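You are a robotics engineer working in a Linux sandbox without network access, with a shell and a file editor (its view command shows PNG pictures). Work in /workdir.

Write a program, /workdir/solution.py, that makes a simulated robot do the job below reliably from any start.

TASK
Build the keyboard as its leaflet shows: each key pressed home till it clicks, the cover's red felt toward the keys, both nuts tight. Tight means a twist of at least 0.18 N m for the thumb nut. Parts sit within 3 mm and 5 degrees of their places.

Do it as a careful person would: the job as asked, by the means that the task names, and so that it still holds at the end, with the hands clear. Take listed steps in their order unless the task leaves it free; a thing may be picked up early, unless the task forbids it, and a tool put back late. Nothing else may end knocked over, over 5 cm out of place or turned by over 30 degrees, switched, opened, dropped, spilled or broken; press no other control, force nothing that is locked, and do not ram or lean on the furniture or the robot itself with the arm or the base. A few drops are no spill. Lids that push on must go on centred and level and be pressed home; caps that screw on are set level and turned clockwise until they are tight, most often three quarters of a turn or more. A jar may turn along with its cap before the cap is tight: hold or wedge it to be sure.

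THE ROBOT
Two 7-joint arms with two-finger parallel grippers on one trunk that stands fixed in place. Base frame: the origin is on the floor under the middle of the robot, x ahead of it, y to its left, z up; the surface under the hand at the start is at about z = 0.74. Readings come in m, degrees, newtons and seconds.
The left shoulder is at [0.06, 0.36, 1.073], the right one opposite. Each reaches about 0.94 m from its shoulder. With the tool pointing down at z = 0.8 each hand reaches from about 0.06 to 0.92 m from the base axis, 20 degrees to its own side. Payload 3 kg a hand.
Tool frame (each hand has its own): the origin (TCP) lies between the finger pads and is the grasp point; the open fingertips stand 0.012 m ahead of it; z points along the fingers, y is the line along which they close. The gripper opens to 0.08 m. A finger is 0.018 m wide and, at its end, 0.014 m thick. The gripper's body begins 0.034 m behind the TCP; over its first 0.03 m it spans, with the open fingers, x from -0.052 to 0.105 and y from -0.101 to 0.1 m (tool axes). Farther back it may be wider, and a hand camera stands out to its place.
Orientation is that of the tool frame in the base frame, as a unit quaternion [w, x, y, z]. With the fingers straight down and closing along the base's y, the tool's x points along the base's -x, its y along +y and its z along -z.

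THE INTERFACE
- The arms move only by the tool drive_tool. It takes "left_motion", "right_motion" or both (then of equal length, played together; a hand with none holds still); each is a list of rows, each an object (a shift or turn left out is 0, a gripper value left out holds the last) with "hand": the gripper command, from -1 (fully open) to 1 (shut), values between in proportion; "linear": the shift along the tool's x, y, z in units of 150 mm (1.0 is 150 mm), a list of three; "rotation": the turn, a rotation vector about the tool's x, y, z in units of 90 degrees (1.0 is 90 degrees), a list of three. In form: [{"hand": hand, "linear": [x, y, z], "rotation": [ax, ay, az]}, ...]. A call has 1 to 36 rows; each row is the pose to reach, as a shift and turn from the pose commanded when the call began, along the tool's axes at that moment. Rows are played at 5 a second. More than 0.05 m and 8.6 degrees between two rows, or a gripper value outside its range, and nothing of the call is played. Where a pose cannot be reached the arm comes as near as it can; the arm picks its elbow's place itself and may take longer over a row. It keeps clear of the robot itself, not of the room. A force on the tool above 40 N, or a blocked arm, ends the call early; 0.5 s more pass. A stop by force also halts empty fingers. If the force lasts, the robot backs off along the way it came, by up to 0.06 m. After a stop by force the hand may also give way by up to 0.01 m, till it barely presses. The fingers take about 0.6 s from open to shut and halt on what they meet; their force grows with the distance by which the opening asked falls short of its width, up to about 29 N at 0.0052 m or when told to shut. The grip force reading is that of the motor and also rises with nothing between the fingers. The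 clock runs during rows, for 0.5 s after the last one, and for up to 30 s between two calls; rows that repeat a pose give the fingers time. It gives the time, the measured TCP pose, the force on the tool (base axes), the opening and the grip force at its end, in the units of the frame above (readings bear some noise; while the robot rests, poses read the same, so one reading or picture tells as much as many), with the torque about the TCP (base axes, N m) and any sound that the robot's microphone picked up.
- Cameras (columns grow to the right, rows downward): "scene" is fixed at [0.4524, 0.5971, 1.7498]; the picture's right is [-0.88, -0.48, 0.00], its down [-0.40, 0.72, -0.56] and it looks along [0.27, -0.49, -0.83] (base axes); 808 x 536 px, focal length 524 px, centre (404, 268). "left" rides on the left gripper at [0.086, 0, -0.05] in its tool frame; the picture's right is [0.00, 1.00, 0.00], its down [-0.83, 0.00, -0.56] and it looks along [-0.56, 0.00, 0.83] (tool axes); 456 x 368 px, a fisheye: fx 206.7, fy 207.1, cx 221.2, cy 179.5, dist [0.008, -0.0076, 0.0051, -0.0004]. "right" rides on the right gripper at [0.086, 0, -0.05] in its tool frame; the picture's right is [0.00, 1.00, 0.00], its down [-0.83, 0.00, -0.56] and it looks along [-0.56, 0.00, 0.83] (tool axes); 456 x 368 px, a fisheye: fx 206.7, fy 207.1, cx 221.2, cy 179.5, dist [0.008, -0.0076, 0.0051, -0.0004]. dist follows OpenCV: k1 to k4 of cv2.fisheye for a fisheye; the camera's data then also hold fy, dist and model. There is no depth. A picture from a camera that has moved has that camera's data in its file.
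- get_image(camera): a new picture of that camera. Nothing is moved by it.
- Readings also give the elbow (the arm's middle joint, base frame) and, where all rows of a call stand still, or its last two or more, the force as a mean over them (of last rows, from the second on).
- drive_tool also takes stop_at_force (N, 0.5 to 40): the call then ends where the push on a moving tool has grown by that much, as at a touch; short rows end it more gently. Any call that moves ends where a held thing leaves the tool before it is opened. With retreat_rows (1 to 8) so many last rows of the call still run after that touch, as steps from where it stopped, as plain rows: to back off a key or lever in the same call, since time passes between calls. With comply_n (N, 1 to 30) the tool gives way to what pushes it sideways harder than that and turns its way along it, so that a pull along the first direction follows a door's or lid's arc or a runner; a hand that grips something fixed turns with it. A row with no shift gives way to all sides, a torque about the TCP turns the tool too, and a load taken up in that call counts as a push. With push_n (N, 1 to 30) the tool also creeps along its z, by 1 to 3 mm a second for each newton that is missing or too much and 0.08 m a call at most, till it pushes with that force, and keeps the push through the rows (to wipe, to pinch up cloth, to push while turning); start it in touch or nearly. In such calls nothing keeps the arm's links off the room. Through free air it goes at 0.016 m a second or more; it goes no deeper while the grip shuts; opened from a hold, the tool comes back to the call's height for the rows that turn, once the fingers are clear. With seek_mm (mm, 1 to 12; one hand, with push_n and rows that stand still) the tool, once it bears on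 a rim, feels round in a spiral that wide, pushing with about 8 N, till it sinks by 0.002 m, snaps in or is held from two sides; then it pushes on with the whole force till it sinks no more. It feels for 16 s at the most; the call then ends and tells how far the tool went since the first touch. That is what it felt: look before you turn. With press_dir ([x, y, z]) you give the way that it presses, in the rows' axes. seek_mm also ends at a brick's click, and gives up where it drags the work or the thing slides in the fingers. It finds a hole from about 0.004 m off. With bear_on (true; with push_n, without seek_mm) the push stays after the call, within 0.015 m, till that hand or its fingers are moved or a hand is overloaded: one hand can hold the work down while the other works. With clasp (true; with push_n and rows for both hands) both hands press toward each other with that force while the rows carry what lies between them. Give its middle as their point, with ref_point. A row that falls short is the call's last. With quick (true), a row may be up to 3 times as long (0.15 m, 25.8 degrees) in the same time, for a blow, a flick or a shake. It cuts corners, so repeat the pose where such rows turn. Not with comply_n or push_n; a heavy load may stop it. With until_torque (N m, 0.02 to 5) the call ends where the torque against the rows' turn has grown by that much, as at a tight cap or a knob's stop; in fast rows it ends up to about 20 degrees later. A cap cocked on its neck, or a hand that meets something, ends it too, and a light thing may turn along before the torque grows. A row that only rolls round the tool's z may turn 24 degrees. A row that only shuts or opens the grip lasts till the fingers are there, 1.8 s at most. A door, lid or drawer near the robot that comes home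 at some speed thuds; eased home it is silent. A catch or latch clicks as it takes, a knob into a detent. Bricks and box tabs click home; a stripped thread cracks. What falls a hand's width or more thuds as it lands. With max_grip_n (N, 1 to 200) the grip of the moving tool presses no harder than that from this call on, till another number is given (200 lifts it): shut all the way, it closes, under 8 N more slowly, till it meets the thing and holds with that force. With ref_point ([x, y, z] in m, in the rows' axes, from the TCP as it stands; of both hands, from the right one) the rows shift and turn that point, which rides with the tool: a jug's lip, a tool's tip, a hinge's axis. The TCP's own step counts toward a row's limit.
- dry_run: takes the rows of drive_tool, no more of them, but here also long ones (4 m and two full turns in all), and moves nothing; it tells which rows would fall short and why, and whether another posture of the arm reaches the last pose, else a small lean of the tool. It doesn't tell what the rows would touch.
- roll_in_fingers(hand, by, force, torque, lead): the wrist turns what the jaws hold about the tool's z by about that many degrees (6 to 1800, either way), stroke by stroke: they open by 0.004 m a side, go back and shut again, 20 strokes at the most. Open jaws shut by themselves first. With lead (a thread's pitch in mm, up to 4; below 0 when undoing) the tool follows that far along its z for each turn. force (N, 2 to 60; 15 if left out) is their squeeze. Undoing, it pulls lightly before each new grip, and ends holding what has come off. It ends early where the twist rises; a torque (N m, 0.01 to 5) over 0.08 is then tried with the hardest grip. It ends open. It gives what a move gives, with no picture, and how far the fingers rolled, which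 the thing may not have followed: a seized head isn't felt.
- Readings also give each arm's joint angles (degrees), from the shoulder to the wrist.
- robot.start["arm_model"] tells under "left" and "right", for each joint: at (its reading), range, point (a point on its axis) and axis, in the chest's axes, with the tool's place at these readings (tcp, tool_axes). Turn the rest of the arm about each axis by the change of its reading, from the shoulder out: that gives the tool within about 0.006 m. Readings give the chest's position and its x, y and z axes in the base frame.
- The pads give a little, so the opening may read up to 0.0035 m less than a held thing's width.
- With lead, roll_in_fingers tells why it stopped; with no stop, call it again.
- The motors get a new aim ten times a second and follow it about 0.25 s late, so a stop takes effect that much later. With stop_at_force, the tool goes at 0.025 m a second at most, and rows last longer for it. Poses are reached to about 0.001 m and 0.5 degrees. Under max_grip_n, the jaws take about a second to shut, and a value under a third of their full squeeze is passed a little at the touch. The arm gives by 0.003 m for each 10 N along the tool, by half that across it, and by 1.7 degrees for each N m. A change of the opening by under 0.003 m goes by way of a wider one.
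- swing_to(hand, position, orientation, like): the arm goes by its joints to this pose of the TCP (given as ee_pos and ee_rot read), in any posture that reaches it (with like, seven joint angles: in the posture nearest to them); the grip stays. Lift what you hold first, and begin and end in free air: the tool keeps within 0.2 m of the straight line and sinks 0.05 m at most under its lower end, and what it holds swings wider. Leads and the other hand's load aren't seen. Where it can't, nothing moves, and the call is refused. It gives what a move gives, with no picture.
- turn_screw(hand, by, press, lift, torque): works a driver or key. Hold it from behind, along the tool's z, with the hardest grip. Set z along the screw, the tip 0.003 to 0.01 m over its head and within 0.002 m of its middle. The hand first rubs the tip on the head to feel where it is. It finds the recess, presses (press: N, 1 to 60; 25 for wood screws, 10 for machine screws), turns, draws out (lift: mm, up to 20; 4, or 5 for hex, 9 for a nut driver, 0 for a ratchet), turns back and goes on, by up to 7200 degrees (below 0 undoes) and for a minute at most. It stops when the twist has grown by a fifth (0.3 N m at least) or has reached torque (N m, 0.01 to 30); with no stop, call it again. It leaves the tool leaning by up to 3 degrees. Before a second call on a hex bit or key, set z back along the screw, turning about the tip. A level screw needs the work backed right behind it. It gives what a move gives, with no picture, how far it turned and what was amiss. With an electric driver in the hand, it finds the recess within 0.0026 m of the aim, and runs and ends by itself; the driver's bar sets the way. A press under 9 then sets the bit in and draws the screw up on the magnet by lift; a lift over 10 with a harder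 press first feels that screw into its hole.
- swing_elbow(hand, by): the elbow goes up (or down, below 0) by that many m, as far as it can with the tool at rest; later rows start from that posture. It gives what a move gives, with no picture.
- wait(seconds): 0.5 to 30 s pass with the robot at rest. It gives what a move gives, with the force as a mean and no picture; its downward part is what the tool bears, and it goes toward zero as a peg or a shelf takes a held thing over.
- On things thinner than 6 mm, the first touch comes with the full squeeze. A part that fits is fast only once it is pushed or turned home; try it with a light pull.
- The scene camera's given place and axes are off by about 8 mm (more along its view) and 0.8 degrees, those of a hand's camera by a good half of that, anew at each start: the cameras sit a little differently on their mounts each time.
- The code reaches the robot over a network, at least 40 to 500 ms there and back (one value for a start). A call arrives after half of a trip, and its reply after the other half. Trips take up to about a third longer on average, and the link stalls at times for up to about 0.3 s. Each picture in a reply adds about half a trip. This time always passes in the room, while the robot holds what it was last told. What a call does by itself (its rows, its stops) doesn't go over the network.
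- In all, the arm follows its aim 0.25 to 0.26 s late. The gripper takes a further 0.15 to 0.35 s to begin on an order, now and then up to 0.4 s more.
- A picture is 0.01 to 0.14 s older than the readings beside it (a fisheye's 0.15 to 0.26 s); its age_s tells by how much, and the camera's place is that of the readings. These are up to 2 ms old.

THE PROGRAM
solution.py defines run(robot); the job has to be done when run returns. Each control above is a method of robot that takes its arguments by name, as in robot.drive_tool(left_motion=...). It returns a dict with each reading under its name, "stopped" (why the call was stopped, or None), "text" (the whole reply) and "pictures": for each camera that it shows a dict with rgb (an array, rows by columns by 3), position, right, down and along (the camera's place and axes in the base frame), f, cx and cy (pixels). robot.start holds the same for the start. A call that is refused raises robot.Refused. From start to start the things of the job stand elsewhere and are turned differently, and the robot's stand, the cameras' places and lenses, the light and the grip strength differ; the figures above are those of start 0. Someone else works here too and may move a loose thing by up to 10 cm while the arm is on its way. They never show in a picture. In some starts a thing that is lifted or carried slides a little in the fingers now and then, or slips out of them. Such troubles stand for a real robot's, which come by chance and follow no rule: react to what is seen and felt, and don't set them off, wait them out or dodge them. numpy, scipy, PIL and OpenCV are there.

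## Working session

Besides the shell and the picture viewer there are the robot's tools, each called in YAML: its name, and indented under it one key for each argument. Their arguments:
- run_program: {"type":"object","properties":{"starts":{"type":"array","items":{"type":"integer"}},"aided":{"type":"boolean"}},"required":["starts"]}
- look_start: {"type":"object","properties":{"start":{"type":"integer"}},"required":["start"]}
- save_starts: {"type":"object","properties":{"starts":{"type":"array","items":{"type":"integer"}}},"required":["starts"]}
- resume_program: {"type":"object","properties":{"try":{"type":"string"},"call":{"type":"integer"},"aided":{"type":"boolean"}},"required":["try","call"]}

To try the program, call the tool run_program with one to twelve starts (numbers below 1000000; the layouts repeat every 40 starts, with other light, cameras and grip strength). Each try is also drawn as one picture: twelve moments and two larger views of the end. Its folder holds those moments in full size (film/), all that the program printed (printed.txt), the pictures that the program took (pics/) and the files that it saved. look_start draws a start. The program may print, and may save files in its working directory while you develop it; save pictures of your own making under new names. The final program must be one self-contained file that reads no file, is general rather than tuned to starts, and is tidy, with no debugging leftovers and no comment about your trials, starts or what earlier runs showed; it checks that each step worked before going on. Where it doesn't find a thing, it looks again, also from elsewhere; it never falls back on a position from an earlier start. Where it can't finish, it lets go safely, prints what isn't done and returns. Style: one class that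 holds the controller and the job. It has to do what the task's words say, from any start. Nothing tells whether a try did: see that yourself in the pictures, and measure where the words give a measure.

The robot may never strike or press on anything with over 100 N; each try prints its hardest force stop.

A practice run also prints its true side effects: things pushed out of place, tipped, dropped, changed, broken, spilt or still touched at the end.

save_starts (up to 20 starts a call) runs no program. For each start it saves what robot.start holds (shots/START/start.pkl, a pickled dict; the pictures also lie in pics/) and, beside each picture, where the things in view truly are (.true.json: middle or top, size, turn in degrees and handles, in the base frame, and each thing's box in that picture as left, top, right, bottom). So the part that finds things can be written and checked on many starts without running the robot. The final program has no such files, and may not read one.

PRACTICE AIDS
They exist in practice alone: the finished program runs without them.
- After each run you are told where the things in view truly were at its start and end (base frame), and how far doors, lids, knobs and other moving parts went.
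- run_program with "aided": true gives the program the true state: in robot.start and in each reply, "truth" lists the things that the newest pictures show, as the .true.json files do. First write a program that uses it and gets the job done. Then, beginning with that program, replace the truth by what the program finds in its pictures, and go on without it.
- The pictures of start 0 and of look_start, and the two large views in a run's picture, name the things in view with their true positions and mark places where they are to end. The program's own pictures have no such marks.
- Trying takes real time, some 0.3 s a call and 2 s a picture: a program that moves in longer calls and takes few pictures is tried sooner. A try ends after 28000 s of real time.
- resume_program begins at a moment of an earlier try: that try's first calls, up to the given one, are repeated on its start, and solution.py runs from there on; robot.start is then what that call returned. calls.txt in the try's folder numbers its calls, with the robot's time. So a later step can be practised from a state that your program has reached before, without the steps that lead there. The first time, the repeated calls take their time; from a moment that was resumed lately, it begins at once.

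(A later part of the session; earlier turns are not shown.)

```bash
cd /workdir; cat src/d_view.py src/f_find.py src/f_perch.py
```

```text
# ---------------------------------------------------------------- pictures and model fitting

def camera_pose(picture):
    """A camera's pose as the robot gives it."""
    left, _, right = np.linalg.svd(np.array([picture[k] for k in ("right", "down", "along")]).T)
    pose = shift(picture["position"])
    pose[:3, :3] = left @ right
    return pose


def make_view(picture, mount, tool, opening):
    """A hand camera's picture, with the mask of the pixels that the hand itself leaves free."""
    view = Record(rgb=cv2.GaussianBlur(picture["rgb"].astype(np.float32), (0, 0), 0.6),
                  focal=np.array([picture["f"], picture["fy"]]), dist=np.array(picture["dist"]),
                  centre=np.array([picture["cx"], picture["cy"]]), tool=tool,
                  given=camera_pose(picture), pose=camera_pose(picture) @ mount)
    rows, columns = view.rgb.shape[:2]
    pixels = np.dstack(np.meshgrid(np.arange(0, columns, 2), np.arange(0, rows, 2)))
    view.rays = rays(view, pixels).astype(np.float32)
    free = ~silhouette(view, hand_in_view(round(opening / MM)), tool, 1.5 * MM)
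    free &= np.linalg.norm(pixels - view.centre, axis=2) < 0.48 * columns
    view.free = ndimage.binary_erosion(free).astype(np.float32)
    return view


def stretch(view, theta):
    return 1 + sum(k * theta ** (2 * i + 2) for i, k in enumerate(view.dist))


def project(view, points):
    local = (points - view.pose[:3, 3]) @ view.pose[:3, :3]
    radius = np.hypot(local[..., 0], local[..., 1]) + 1e-12
    theta = np.minimum(np.arctan2(radius, local[..., 2]), 1.6)
    return local[..., :2] * (theta * stretch(view, theta) / radius)[..., None] * view.focal + view.centre


def rays(view, pixels):
    flat = (pixels - view.centre) / view.focal
    radius = np.linalg.norm(flat, axis=-1, keepdims=True) + 1e-12
    theta = radius / stretch(view, radius / stretch(view, radius))
    return np.concatenate([flat * np.sin(theta) / radius, np.cos(theta)], -1) @ view.pose[:3, :3].T


def silhouette(view, shape, pose, margin=0.0):
    """The pixels (on a map of half the picture's size) that a solid, grown by margin, covers."""
    mask = np.zeros(view.rays.shape[:2], bool)
    outline = project(view, carry(pose, np.vstack([shape.points, shape.corners])))[:, ::-1] / 2
    more = 3 + max(margin, 0) / MM
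    (top, left), (bottom, right) = (np.maximum(end, 0).astype(int) for end in (outline.min(axis=0) - more, outline.max(axis=0) + more))
    directions = view.rays[top:bottom, left:right] @ pose[:3, :3]
    eye = carry(inverse(pose), view.pose[:3, 3])
    mask[top:bottom, left:right] = hides(shape, eye, eye + directions.reshape(-1, 3), margin).reshape(directions.shape[:2])
    return mask


def sample(image, pixels):
    """An image's values at pixels given as rows x columns x 2; zero outside it."""
    return cv2.remap(image, pixels.astype(np.float32), None, cv2.INTER_LINEAR)


def sample_half(image, pixels):
    """The same for a map of half the picture's size, at pixels in an array of any shape."""
    flat = pixels.reshape(len(pixels), -1, 2) / 2
    return sample(image, flat).reshape(pixels.shape[:-1]) if pixels.size else np.zeros(0)


def visible_edges(view, shape, pose, blockers=(), rim_only=False):
    """The points on a solid's edges that a view shows, with their ways across the edge."""
    eye = carry(inverse(pose), view.pose[:3, 3])
    facing = np.einsum("nfi,ni->nf", shape.faces, shape.points - eye) < 0
    rim = facing[:, 0] != facing[:, 1]
    chosen = np.flatnonzero(rim if rim_only else rim | (facing[:, 0] & shape.sharp))
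    chosen = chosen[sample_half(view.free, project(view, carry(pose, shape.points[chosen]))) > 0.9]
    local = shape.points[chosen]
    across = np.cross(unit(local - eye), shape.along[chosen])
    seen_length = shape.length[chosen] * np.linalg.norm(across, axis=1)
    outward = np.sum(across * shape.faces[chosen].sum(axis=1), axis=1) >= 0
    across = unit(across) * np.where(outward, 1, -1)[:, None]
    keep = ~hides(shape, eye, local)
    if rim_only:
        keep &= ~hides(shape, eye, eye + 2 * (local + 0.5 * MM * across - eye))
    points = carry(pose, local)
    for other, where in blockers:
        back = inverse(where)
        keep &= ~hides(other, carry(back, view.pose[:3, 3]), carry(back, points), 0.8 * MM)
    if hasattr(shape, "mirrors"):
        # A polished face that mirrors the ground cannot be told from it.
        sight, faces = unit(local - eye)[:, None], shape.faces[chosen]
        mirrored = sight - 2 * np.sum(sight * faces, axis=2, keepdims=True) * faces
        seen_length *= np.where((facing[chosen] & (mirrored @ pose[2, :3] > 0)).any(axis=1), 1, 0.1)
    pixel = np.linalg.norm(local - eye, axis=1) / view.focal[0]
    return Record(points=points[keep], across=across[keep] @ pose[:3, :3].T, pixel=pixel[keep],
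                  along=shape.along[chosen][keep] @ pose[:3, :3].T,
                  weight=np.minimum(seen_length / pixel, 4)[keep])


def lines_across(view, edges, offsets, aside=0.0):
    """Pixels on short lines across the edges; offsets and aside are in pixels."""
    middle = edges.points + aside * edges.pixel[:, None] * edges.along
    start = project(view, middle)
    step = project(view, middle + edges.pixel[:, None] * edges.across) - start
    return start[:, None] + offsets[:, None] * step[:, None]


def contrast(view, edges, reach):
    """How strong an edge (0 to 1) the picture has at offsets of up to reach pixels."""
    offsets = np.arange(-reach - 0.75, reach + 0.76, 0.25)
    colours = sum(sample(view.rgb, lines_across(view, edges, offsets, aside))
                  for aside in (-1.2, 0, 1.2)) / 3
    slope = np.linalg.norm(colours[:, 6:] - colours[:, :-6], axis=2)
    level = colours.mean(axis=(1, 2))[:, None]
    return offsets[3:-3], slope / (slope + 4 + 0.08 * level)


def boundary(shade):
    """A measure like contrast, for where the evidence of a part of this shade ends."""
    def measure(view, edges, reach):
        offsets = np.arange(-reach - 4, reach + 4.1)
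        sums = np.cumsum(sample_half(view.evidence[shade], lines_across(view, edges, offsets)), axis=1)
        step = (2 * sums[:, 4:-4] - sums[:, :-8] - sums[:, 8:]) / 8
        return offsets[4:-4] + 0.5, np.maximum(step, 0)
    return measure


def moved(pose, step, axes):
    """The pose, shifted and turned about its origin by a step (m, degrees) in the given axes."""
    return shift(axes @ step[:3]) @ spun(pose, turn(axes @ step[3:]))


def fit(views, shape, pose, slack, reaches, blockers=(), measure=contrast, axes=np.eye(3), prior=None):
    """Moves a solid till its edges lie on those in the pictures.

    slack is how far it may lie from the prior pose, along (mm) and about (degrees) the axes.
    reaches gives for each round how many pixels far an edge is looked for.
    """
    prior = pose if prior is None else prior
    stiffness = np.diag(1 / (np.array(slack) * [MM, MM, MM, 1, 1, 1]) ** 2)
    for reach in reaches:
        rows, misses, weights = [np.zeros((0, 6))], [[]], [[]]
        for view in views:
            edges = visible_edges(view, shape, pose, blockers, rim_only=measure is not contrast)
            if len(edges.points):
                offsets, strength = measure(view, edges, reach)
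                peaks = strength * (strength == ndimage.maximum_filter1d(strength, 3))
                peaks[:, [0, -1]] = 0
                best = np.argmax(peaks * np.exp(-0.5 * (offsets / reach) ** 2), axis=1)
                lever = np.radians(np.cross(edges.points - pose[:3, 3], edges.across))
                rows.append(np.hstack([edges.across @ axes, lever @ axes]) / edges.pixel[:, None])
                misses.append(offsets[best])
                weights.append(edges.weight * peaks[np.arange(len(best)), best] ** 2)
        rows, misses, weights = map(np.concatenate, (rows, misses, weights))
        pull = np.concatenate([(prior[:3, 3] - pose[:3, 3]) @ axes, turn_of(prior @ inverse(pose)) @ axes])
        step = np.zeros(6)
        for spread in reach * np.array([1, 0.5, 0.3, 0.3]):
            weighted = rows.T * (0.15 * weights / (1 + ((rows @ step - misses) / spread) ** 2) ** 2)
            step = np.linalg.solve(weighted @ rows + stiffness, weighted @ misses + stiffness @ pull)
        pose = moved(pose, step, axes)
    return pose


def support(views, shape, pose, blockers=(), unforeseen=False):
    """The share of a solid's visible edges that the pictures bear out, and their length in pixels.

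    With unforeseen, edges that other things explain do not count.
    """
    borne, length = 0.0, 1e-6
    for view in views:
        edges = visible_edges(view, shape, pose, blockers)
        if len(edges.points):
            offsets, strength = contrast(view, edges, 2)
            near = strength[:, abs(offsets) <= 0.75].max(axis=1)
            counts = sample(view.unforeseen, project(view, edges.points)[None])[0] if unforeseen else 1
            borne += edges.weight @ (counts * near * (near >= 0.97 * strength.max(axis=1)))
            length += edges.weight @ (0.4 + 0.6 * counts * np.ones(len(near)))
    return borne / length, length
# ---------------------------------------------------------------- finding the loose parts

# Seen from above: each family's length, least and greatest width (mm), and the ways it can lie.
FOOTPRINTS = {"cover": (186, 42, 58), "white": (116, 12, 30), "black": (72, 12, 38), "nut": (17, 14, 32)}
LYING = {"cover": [turn(Z, 90)],
         "white": [np.eye(4), turn(X, 90), turn(X, -90)],
         "black": [np.eye(4), turn(X, 90), turn(X, -90)],
         "nut": [np.eye(4), turn(X, 180), turn(Y, 90)]}
SURE = {"cover": 0.5, "white": 0.6, "black": 0.42, "nut": 0.7}    # share of the edges that a true fit bears out
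NAMES = {family: [name for name, kind in KINDS.items() if kind.family == family] for family in FOOTPRINTS}


def ramp(values, low, high):
    return np.clip((values - low) / (high - low), 0, 1)


def plain_colour(colours, mask):
    """The colour that a plain surface has all over a picture, whatever lies on it."""
    size, colours, mask = mask.shape[::-1], colours[::2, ::2], mask[::2, ::2]
    u, v = np.mgrid[-1:1:mask.shape[0] * 1j, -1:1:mask.shape[1] * 1j]
    terms = np.dstack([1 + 0 * u, u, v, u * u, u * v, v * v])
    plain = np.median(colours[mask], axis=0) + 0 * colours
    for tolerance in (0.4, 0.25, 0.15, 0.1):
        weighted = terms[mask].T * np.exp(-(abs(colours - plain)[mask].max(axis=1) / tolerance) ** 2)
        plain = plain + terms @ np.linalg.solve(weighted @ terms[mask] + 0.3 * np.eye(6), weighted @ (colours - plain)[mask])
    for blur, tolerance in ((10, 0.14), (6, 0.1), (4, 0.08)):
        weight = mask * np.exp(-(abs(colours - plain).max(axis=2) / tolerance) ** 4)
        total = cv2.GaussianBlur((colours - plain) * weight[..., None], (0, 0), blur)
        plain = plain + total / (cv2.GaussianBlur(weight, (0, 0), blur)[..., None] + 0.03)
    return cv2.resize(plain.astype(np.float32), size)


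def weigh_evidence(view, case, built):
    """Adds to a view the maps of where it shows something light, dark or shiny on the board or the table."""
    colours = np.log(view.rgb[::2, ::2] + 6)
    eye, directions = carry(inverse(case), view.pose[:3, 3]), view.rays.reshape(-1, 3) @ case[:3, :3]
    top, foot = (eye + directions * (case[2, 3] - height + eye[2]) / np.maximum(-directions[:, 2:], 0.05)
                 for height in (BOARD_Z, TABLE_Z))
    usable = (directions[:, 2] < -0.25) & ~hides(STAND, eye, foot, 3 * MM)
    for axis, (low, high) in enumerate(TABLE_TOP):
        usable &= (foot[:, axis] > low) & (foot[:, axis] < high)
    usable = usable.reshape(view.free.shape) & (view.free > 0.5)
    for shape, pose in built:
        usable &= ~silhouette(view, shape, pose, 2.5 * MM)
    board = usable & (distance_to(BOARD, top - 5 * MM * Z) < -1.5 * MM).reshape(usable.shape)
    table = usable & ~hides(BOARD, eye, foot, 2 * MM).reshape(usable.shape)
    light, dark, shiny, view.known = np.zeros((4, *usable.shape), np.float32)
    if board.sum() > 200:
        lighter = (colours - plain_colour(colours, board)).mean(axis=2)
        light += board * ramp(lighter, 0.06, 0.22)
        dark += board * ramp(lighter, -0.15, -0.75)
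        detail = abs(lighter - cv2.GaussianBlur(lighter, (0, 0), 1))
        shiny += ndimage.binary_erosion(board, iterations=3) * ramp(detail, 0.025, 0.06)
        view.known += board
    if table.sum() > 200:
        change = colours - plain_colour(colours, table)
        paler, lighter = change @ np.array([0.5, -1, 0.5], np.float32), change.mean(axis=2)
        other = np.maximum(ramp(paler, 0.04, 0.11), ramp(abs(lighter + 0.1), 0.5, 0.7))
        light += table * other * ramp(lighter, 0.1, 0.35)
        dark += table * other * ramp(lighter, 0.45, 0.25)
        shiny += table * other
        view.known += table
    shiny = cv2.morphologyEx(np.maximum(light, shiny), cv2.MORPH_CLOSE, cv2.getStructuringElement(cv2.MORPH_ELLIPSE, (5, 5))) * view.known
    view.evidence = {"light": light, "dark": dark, "shiny": shiny}


def settle(kind, pose, heights, spans=(0.25, 0.12, 0.03, 0.006), bias=np.zeros(3)):
    """The pose in which a part comes to rest when let down; bias shifts its centre of mass."""
    tilts = np.array(list(itertools.product(np.linspace(-1, 1, 13), repeat=2)))
    for span in spans:
        middle, points = carry(pose, kind.middle) + bias, carry(pose, kind.shape.points)
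        lifts = (height_at(heights, points) - points[:, 2] - span * tilts @ (points - middle)[:, :2].T).max(axis=1)
        best = np.argmin(lifts + span * MM * np.linalg.norm(tilts, axis=1))
        tip = turn(np.degrees(span * np.cross([*tilts[best], 0], Z)))
        pose = shift(middle + lifts[best] * Z) @ tip @ shift(-middle) @ pose
    return pose


def resting_poses(kind, pose, heights):
    """How a part may rest at a place: near the board's edge it may lie level or tipped."""
    poses = [settle(kind, pose, heights)]
    if np.ptp(height_at(heights, carry(pose, 1.2 * kind.shape.points))) > 2 * MM:
        for way in (X, -X, Y, -Y):
            other = settle(kind, pose, heights, bias=min(8 * MM, kind.size.max() / 8) * way)
            if all(gap(other, known)[1] > 3 for known in poses):
                poses.append(other)
    return poses


def nearest_views(views, point, count=3):
    """The views that show a point best."""
    def worth(view):
        offset = view.pose[:3, 3] - point
        around = point + drum(0, 0, 25, [0], sides=8)
        return sample_half(view.free, project(view, around)).mean() ** 2 * offset[2] / (offset @ offset)
    worths = np.array([worth(view) for view in views])
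    return [views[i] for i in np.argsort(-worths)[:count] if worths[i] > 0.45 * worths.max()]


def filling(views, kind, pose):
    """How much of a part's outline the views show filled with its shade, and how much of its surroundings."""
    sums = np.full((2, 2), [0, 1e-6])
    for view in views:
        inside = silhouette(view, kind.shape, pose)
< truncated lines 280-282 >
... / sums[:, 1]


def hole_darkness(views, kind, pose):
    """How much darker than their surroundings the holes look that a part should show."""
    found = [0.0]
    for view, (place, normal) in itertools.product(views, kind.holes):
        eye = carry(inverse(pose), view.pose[:3, 3])
        if unit(eye - place) @ normal > 0.4:
            pixels = project(view, carry(pose, place + np.array([drum(0, 0, r, [0], sides=8) for r in (1, 4.2)])))
            if sample_half(view.free, pixels).min() > 0.9:
                middle, around = np.median(np.log(sample(view.rgb, pixels).mean(axis=2) + 6), axis=1)
                found.append(np.clip(around - middle, -0.1, 0.5))
    return sum(found) / max(len(found) - 1, 1)


def judged(views, name, pose, blockers):
    """A part as a guess, with a score for how well the views bear it out."""
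    kind = KINDS[name]
    borne, length = support(views, kind.shape, pose, blockers)
    inside, around = filling(views, kind, pose)
    holes = hole_darkness(views, kind, pose)
    score = borne + 0.3 * (inside - around) + (0.4 * (holes - 0.12) if holes else 0)
    if name == "nut":
        # A nut's hub shows only faintly, so here each edge counts that is borne out at all.
        outline = sum(0.1 * view.focal[0] / gap(view.pose, pose)[0] for view in views)
        score += (borne - 0.35) * (length / outline - 1)
    return Record(name=name, pose=pose, borne=borne, length=length, inside=inside, around=around, score=score)


def fit_resting(views, name, pose, heights, blockers, rough=False):
    """Fits a part that rests on the ground to the views."""
    kind = KINDS[name]
    if rough:
        pose = fit(views, kind.shape, pose, (15, 15, 0.3, 0.3, 0.3, 10), (9, 6, 4), blockers, boundary(kind.shade))
        pose = settle(kind, pose, heights, (0.05, 0.01))
    level = min(angle(Z, way * axis) for axis in pose[:3, :3].T for way in (1, -1)) < 1.5
    slack = (4, 4, 0.3, 0.3, 0.3, 4) if level else (4, 4, 1, 2, 2, 4)
    return fit(views, kind.shape, pose, slack, (4, 3, 2, 1.5), blockers)


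def variants(name, pose):
    """The parts and poses that have much the same outline as the given one."""
    family = KINDS[name].family
    turns = {"white": [turn(X, 180)], "cover": [turn(Z, 180)]}.get(family, [])
    return [(other, pose @ way) for other in NAMES[family] for way in [np.eye(4)] + turns]


def leaning_nuts(views, place, heights, blockers):
    """Guesses for a nut that stands on its rim or leans on something."""
    shape, guesses = KINDS["nut"].shape, []
    for tilt, yaw in itertools.product((25, 55, 90, 125, 155), range(0, 360, 30)):
        pose = shift(place) @ turn(Z, yaw) @ turn(Y, tilt)
        pose[2, 3] += height_at(heights, place) - carry(pose, shape.corners)[:, 2].min()
        pose = fit(views, shape, pose, (6, 6, 3, 15, 15, 15), (8, 6, 4, 3, 2, 1.5))
        guesses.append(judged(views, "nut", pose, blockers))
        points = carry(pose, shape.points)
        ground = height_at(heights, pose[:3, 3] + 1.2 * (points - pose[:3, 3]))
        can_stand = np.ptp(ground) > 2 * MM or abs(pose[2, 2]) < 0.2
        guesses[-1].score -= (0.08 if can_stand else 0.3) + ramp(abs((points[:, 2] - height_at(heights, points)).min()), MM, 15 * MM)
    return guesses


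def identify(views, family, place, yaw, heights, blockers, expected=None):
    """The part of a family that best explains what the views show at a place, with its rivals by name."""
    guesses, name = [], NAMES[family][1 % len(NAMES[family])]
    if expected:
        guesses.append(judged(views, expected.name, fit_resting(views, expected.name, expected.pose, heights, blockers), blockers))
    for rest, flip in itertools.product(LYING[family], (0, 90, 180, 270) if family == "nut" else (0, 180)):
        if not flip or family in ("white", "black") or abs(rest[2, 2]) < 0.5:
            for pose in resting_poses(KINDS[name], shift(place) @ turn(Z, yaw + flip) @ rest, heights):
                guesses.append(judged(views, name, fit_resting(views, name, pose, heights, blockers, rough=True), blockers))
    if family == "nut" and expected:
        guesses += leaning_nuts(views, place, heights, blockers)
    leaders = []
    for guess in sorted(guesses, key=lambda guess: -guess.score):
        if len(leaders) < 3 and all(gap(guess.pose, other.pose)[1] > 4 for other in leaders):
            leaders.append(guess)
    for leader in leaders:
        for name, pose in variants(leader.name, leader.pose):
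            if leader.score > leaders[0].score - 0.25 and family != "nut":
                pose = settle(KINDS[name], pose, heights, (0.03, 0.006))
                guesses.append(judged(views, name, fit_resting(views, name, pose, heights, blockers), blockers))
    guesses.sort(key=lambda guess: guess.score)
    return Record(**vars(guesses[-1]), rivals={guess.name: guess for guess in guesses}, inspected=False, perched=False)


def credible(part):
    return part.borne > 0.3 and part.inside - part.around > 0.15 and part.length > 60


def has_gone(views, part):
    """Whether the views plainly show that a part is not where it was."""
    kind = KINDS[part.name]
    plain = [view for view in views if np.linalg.norm(view.pose[:3, 3] - part.pose[:3, 3]) < 0.28
             and sample_half(view.known, project(view, carry(part.pose, kind.shape.points))).mean() > 0.6]
    return (bool(plain) and filling(plain, kind, part.pose)[0] < 0.5 * part.inside
            and support(plain, kind.shape, part.pose)[0] < 0.25)


def fit_held(view, name, held):
    """Where a gripped part sits in the tool frame, and whether it slid or swung between the pads."""
    shape, axes, before = KINDS[name].shape, view.tool[:3, :3], view.tool @ held
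    firm = fit([view], shape, before, (1.5, 0.5, 0.4, 1, 0.6, 0.6), (5, 4, 3, 2, 1.5), axes=axes)
    found = [(support([view], shape, firm)[0] + 0.07, firm)]
    slide = held[:3, 0] * [1, 0, 1] if abs(held[1, 0]) < 0.5 else X
    for distance, swing in itertools.product((0, 3, -3, 7, -7, 12, -12), (0, 6, -6)):
        start = view.tool @ shift(distance * MM * slide) @ turn(Y, swing) @ held
        pose = fit([view], shape, start, (3, 0.5, 2, 1, 3, 0.7), (5, 4, 3, 2, 1.5), axes=axes)
        distance, degrees = gap(pose, before)
        found.append((support([view], shape, pose)[0] - distance / 0.4 - degrees / 400, pose))
    pose = max(found, key=lambda each: each[0])[1]
    return inverse(view.tool) @ pose, bool(np.greater(gap(pose, before), (2 * MM, 2)).any())


def evidence_from_above(views, shade, points):
    """What the views together say about points just over the ground; near views count most."""
    total, weights = 0, 1
    for view in views:
        pixels = project(view, points) / 2
        offsets = view.pose[:3, 3] - points
        weight = (offsets[..., 2] / np.sum(offsets ** 2, axis=-1)) ** 4
        weights = weights + weight * sample(view.known, pixels)
        total = total + weight * sample(view.unexplained[shade], pixels)
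    return (total / weights).astype(np.float32)


def likely_places(seen, family):
    """Yields the cells (2 mm) of a plan that look like a part's middle, with its heading and likeness."""
    length, inner, outer = FOOTPRINTS[family]
    x, y, _ = (plan_grid(np.zeros(3), *[(length / 2 + 16) * MM] * 2, 2 * MM) / MM).transpose(2, 0, 1)
    yaws, scores = np.arange(0, 180, 180 if family == "nut" else 6), []
    for yaw in np.radians(yaws):
        along, across = abs(x * np.cos(yaw) + y * np.sin(yaw)), abs(y * np.cos(yaw) - x * np.sin(yaw))
        inside = (along < length / 2) & (across < inner / 2)
        around = (along < length / 2 + 14) & (across < outer / 2 + 8) & ((along > length / 2 + 6) | (across > outer / 2))
        scores.append(cv2.filter2D(seen, -1, (inside / inside.sum() - 0.7 * around / around.sum()).astype(np.float32)))
    best = np.max(scores, axis=0)
    rows, columns = np.nonzero((best == ndimage.maximum_filter(best, 9)) & (best > 0.18))
    for row, column in sorted(zip(rows, columns), key=lambda cell: -best[cell]):
        yield row, column, yaws[np.argmax([score[row, column] for score in scores])], best[row, column]


def explain(views, part):
    """Takes a known part out of what the views leave unexplained."""
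    for view in views:
        covered = silhouette(view, KINDS[part.name].shape, part.pose, 4 * MM)
        for evidence in view.unexplained.values():
            evidence[covered] = 0


def search(views, grid, heights, built, known, wanted):
    """Looks over a plan grid for parts besides the known ones; wanted gives how many of each family."""
    found = []
    grid[..., 2] = height_at(heights, grid) + 8 * MM
    for view in views:
        view.unexplained = {shade: evidence.copy() for shade, evidence in view.evidence.items()}
    for part in known:
        explain(views, part)
    for family, count in wanted.items():
        earlier = len(found)
        shade, (length, _, _), tries = KINDS[NAMES[family][0]].shade, FOOTPRINTS[family], count + 3
        places = likely_places(evidence_from_above(views, shade, grid), family) if count > 0 else ()
        for row, column, yaw, likeness in places:
            near = nearest_views(views, grid[row, column])
            line = grid[row, column] + np.outer(np.linspace(-0.45, 0.45, 15) * length * MM, turn(Z, yaw)[:3, 0])
            if not count or not tries or evidence_from_above(near, shade, line[None]).mean() < 0.7 * likeness:
                continue
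            blockers = built + [(KINDS[part.name].shape, part.pose) for part in known + found
                                if gap(part.pose, shift(grid[row, column]))[0] < 0.15]
            part, tries = identify(near, family, grid[row, column], yaw, heights, blockers), tries - 1
            if credible(part):
                found.append(part)
                explain(views, part)
                count -= part.borne > 0.5
        found[earlier:] = sorted(found[earlier:], key=lambda part: -part.score)[:wanted[family]]
    return found


# ---------------------------------------------------------------- finding a part that has fallen onto the case

PERCHED_SLACK = (6, 6, 6, 6, 6, 6)


def mark_known_edges(view, shape):
    """Adds to a view the mask of the pixels that lie off the edges of a solid given in the base frame."""
    edges = visible_edges(view, shape, np.eye(4))
    ends = project(view, edges.points[:, None] + np.array([[-1.5], [1.5]]) * MM * edges.along[:, None])
    view.unforeseen = np.ones(view.rgb.shape[:2], np.float32)
    cv2.polylines(view.unforeseen, list(np.round(ends * 16).astype(np.int32)), False, 0, 2, shift=4)


def unforeseen_edges(views, grid):
    """The edges that the views show on a plan grid besides the known ones, as numbers with twice their angle."""
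    field = 0
    for view in views:
        pixels = project(view, grid)
        along_x, along_y = np.gradient(np.log(sample(view.rgb, pixels) + 25), axis=(0, 1))
        slopes = along_x + 1j * along_y
        usable = sample(view.unforeseen, pixels) * sample(view.free, pixels / 2)
        field = field + usable * np.sum(slopes ** 2, axis=2) / (np.sum(abs(slopes) ** 2, axis=2) + 0.006)
    return [cv2.GaussianBlur(part.astype(np.float32), (0, 0), 1.5)[::2, ::2] for part in (field.real, field.imag)]


def outline_pattern(shape, pose):
    """A pattern like unforeseen_edges (2 mm cells) for a solid's upper edges as seen from above."""
    points, along = carry(pose, shape.points), shape.along @ pose[:3, :3].T
    upper = ((shape.faces @ pose[2, :3]).max(axis=1) > 0.7) & (abs(along[:, 2]) < 0.5)
    cells = np.round(points[upper, :2] / (2 * MM)).astype(int)
    pattern = np.zeros(2 * abs(cells).max(axis=0) + 1, complex)
    np.add.at(pattern, tuple((cells + abs(cells).max(axis=0)).T),
              shape.length[upper] / shape.length[upper].sum() * (along[upper, 1] - 1j * along[upper, 0]) ** 2)
    return pattern.real.astype(np.float32), pattern.imag.astype(np.float32)


def perched_starts(views, kind, middle, half_x, half_y):
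    """Level poses of a part at which the views have the most edges that nothing else explains."""
    grids = [plan_grid(middle * [1, 1, 0] + (CASE_Z + level * MM) * Z, half_x, half_y, MM) for level in range(8, 57, 6)]
    fields, found = [unforeseen_edges(views, grid) for grid in grids], []
    for rest, yaw in itertools.product(LYING[kind.family], range(0, 360, 6)):
        if yaw % 180 == 0 or kind.family != "nut" or abs(rest[2, 2]) < 0.5:
            pose = turn(Z, yaw) @ rest
            pattern, top = outline_pattern(kind.shape, pose), carry(pose, kind.shape.corners)[:, 2].max()
            for grid, field in zip(grids, fields):
                likeness = sum(cv2.filter2D(seen, -1, wanted, borderType=cv2.BORDER_CONSTANT) for seen, wanted in zip(field, pattern))
                row, column = np.unravel_index(likeness.argmax(), likeness.shape)
                found.append((likeness.max(), shift(grid[2 * row, 2 * column] - top * Z) @ pose))
    starts = []
    for _, pose in sorted(found, key=lambda each: -each[0]):
        if len(starts) < 24 and all(np.greater(gap(pose, other), (8 * MM, 14)).any() for other in starts):
            starts.append(pose)
    return starts


def find_perched(views, name, middle, half_x, half_y, built, guesses=()):
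    """The part on or against the case, the first of the known solids, that best explains the views; or None."""
    built = [(shape, pose) for shape, pose in built if np.linalg.norm(pose[:3, 3] - middle) < half_y + 0.17]
    kind, blockers = KINDS[name], [(assembled(built), np.eye(4))]
    heights, found = draw_heights(built), []
    for view in views:
        mark_known_edges(view, blockers[0][0])

    def refine(pose, reaches, blocking):
        pose = fit(views, kind.shape, pose, PERCHED_SLACK, reaches, blocking)
        points = carry(pose, kind.shape.points)
        sunk = np.quantile(height_at(heights, points) - points[:, 2], 0.95)
        aside = distance_to(CASE_BULK, carry(inverse(built[0][1]), points) * [1, 1, 0]).min()
        borne = support(views, kind.shape, pose, blocking, unforeseen=True)[0]
        return borne - ramp(sunk, 2 * MM, 20 * MM) - ramp(aside, 15 * MM, 40 * MM), pose

    for start in [*guesses, *perched_starts(views, kind, middle, half_x, half_y)]:
        across = np.cross(Z, start[:3, np.argmax(kind.size * (1 - abs(start[2, :3])))])
        found += [refine(spun(start, turn(across, tilt)), (8, 6, 4, 3, 2), ()) for tilt in (0, 9, -9)]
    leaders = sorted(found, key=lambda each: -each[0])[:4]
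    found = [refine(pose @ turn(axis, degrees), (5, 4, 3, 2, 1.5), blockers) for _, pose in leaders
             for axis, degrees in ((X, 0), (X, 90), (X, -90), (X, 180), (Y, 180), (Z, 180), (X, 20), (X, -20))]
    worth, pose = max(found, key=lambda each: each[0] + 0.3 * hole_darkness(views, kind, each[1]) + 0.02 * each[1][2, 2])
    part = judged(views, name, pose, blockers)
    return Record(**vars(part), rivals={name: part}, inspected=False, perched=True) if worth > 0.25 else None
```

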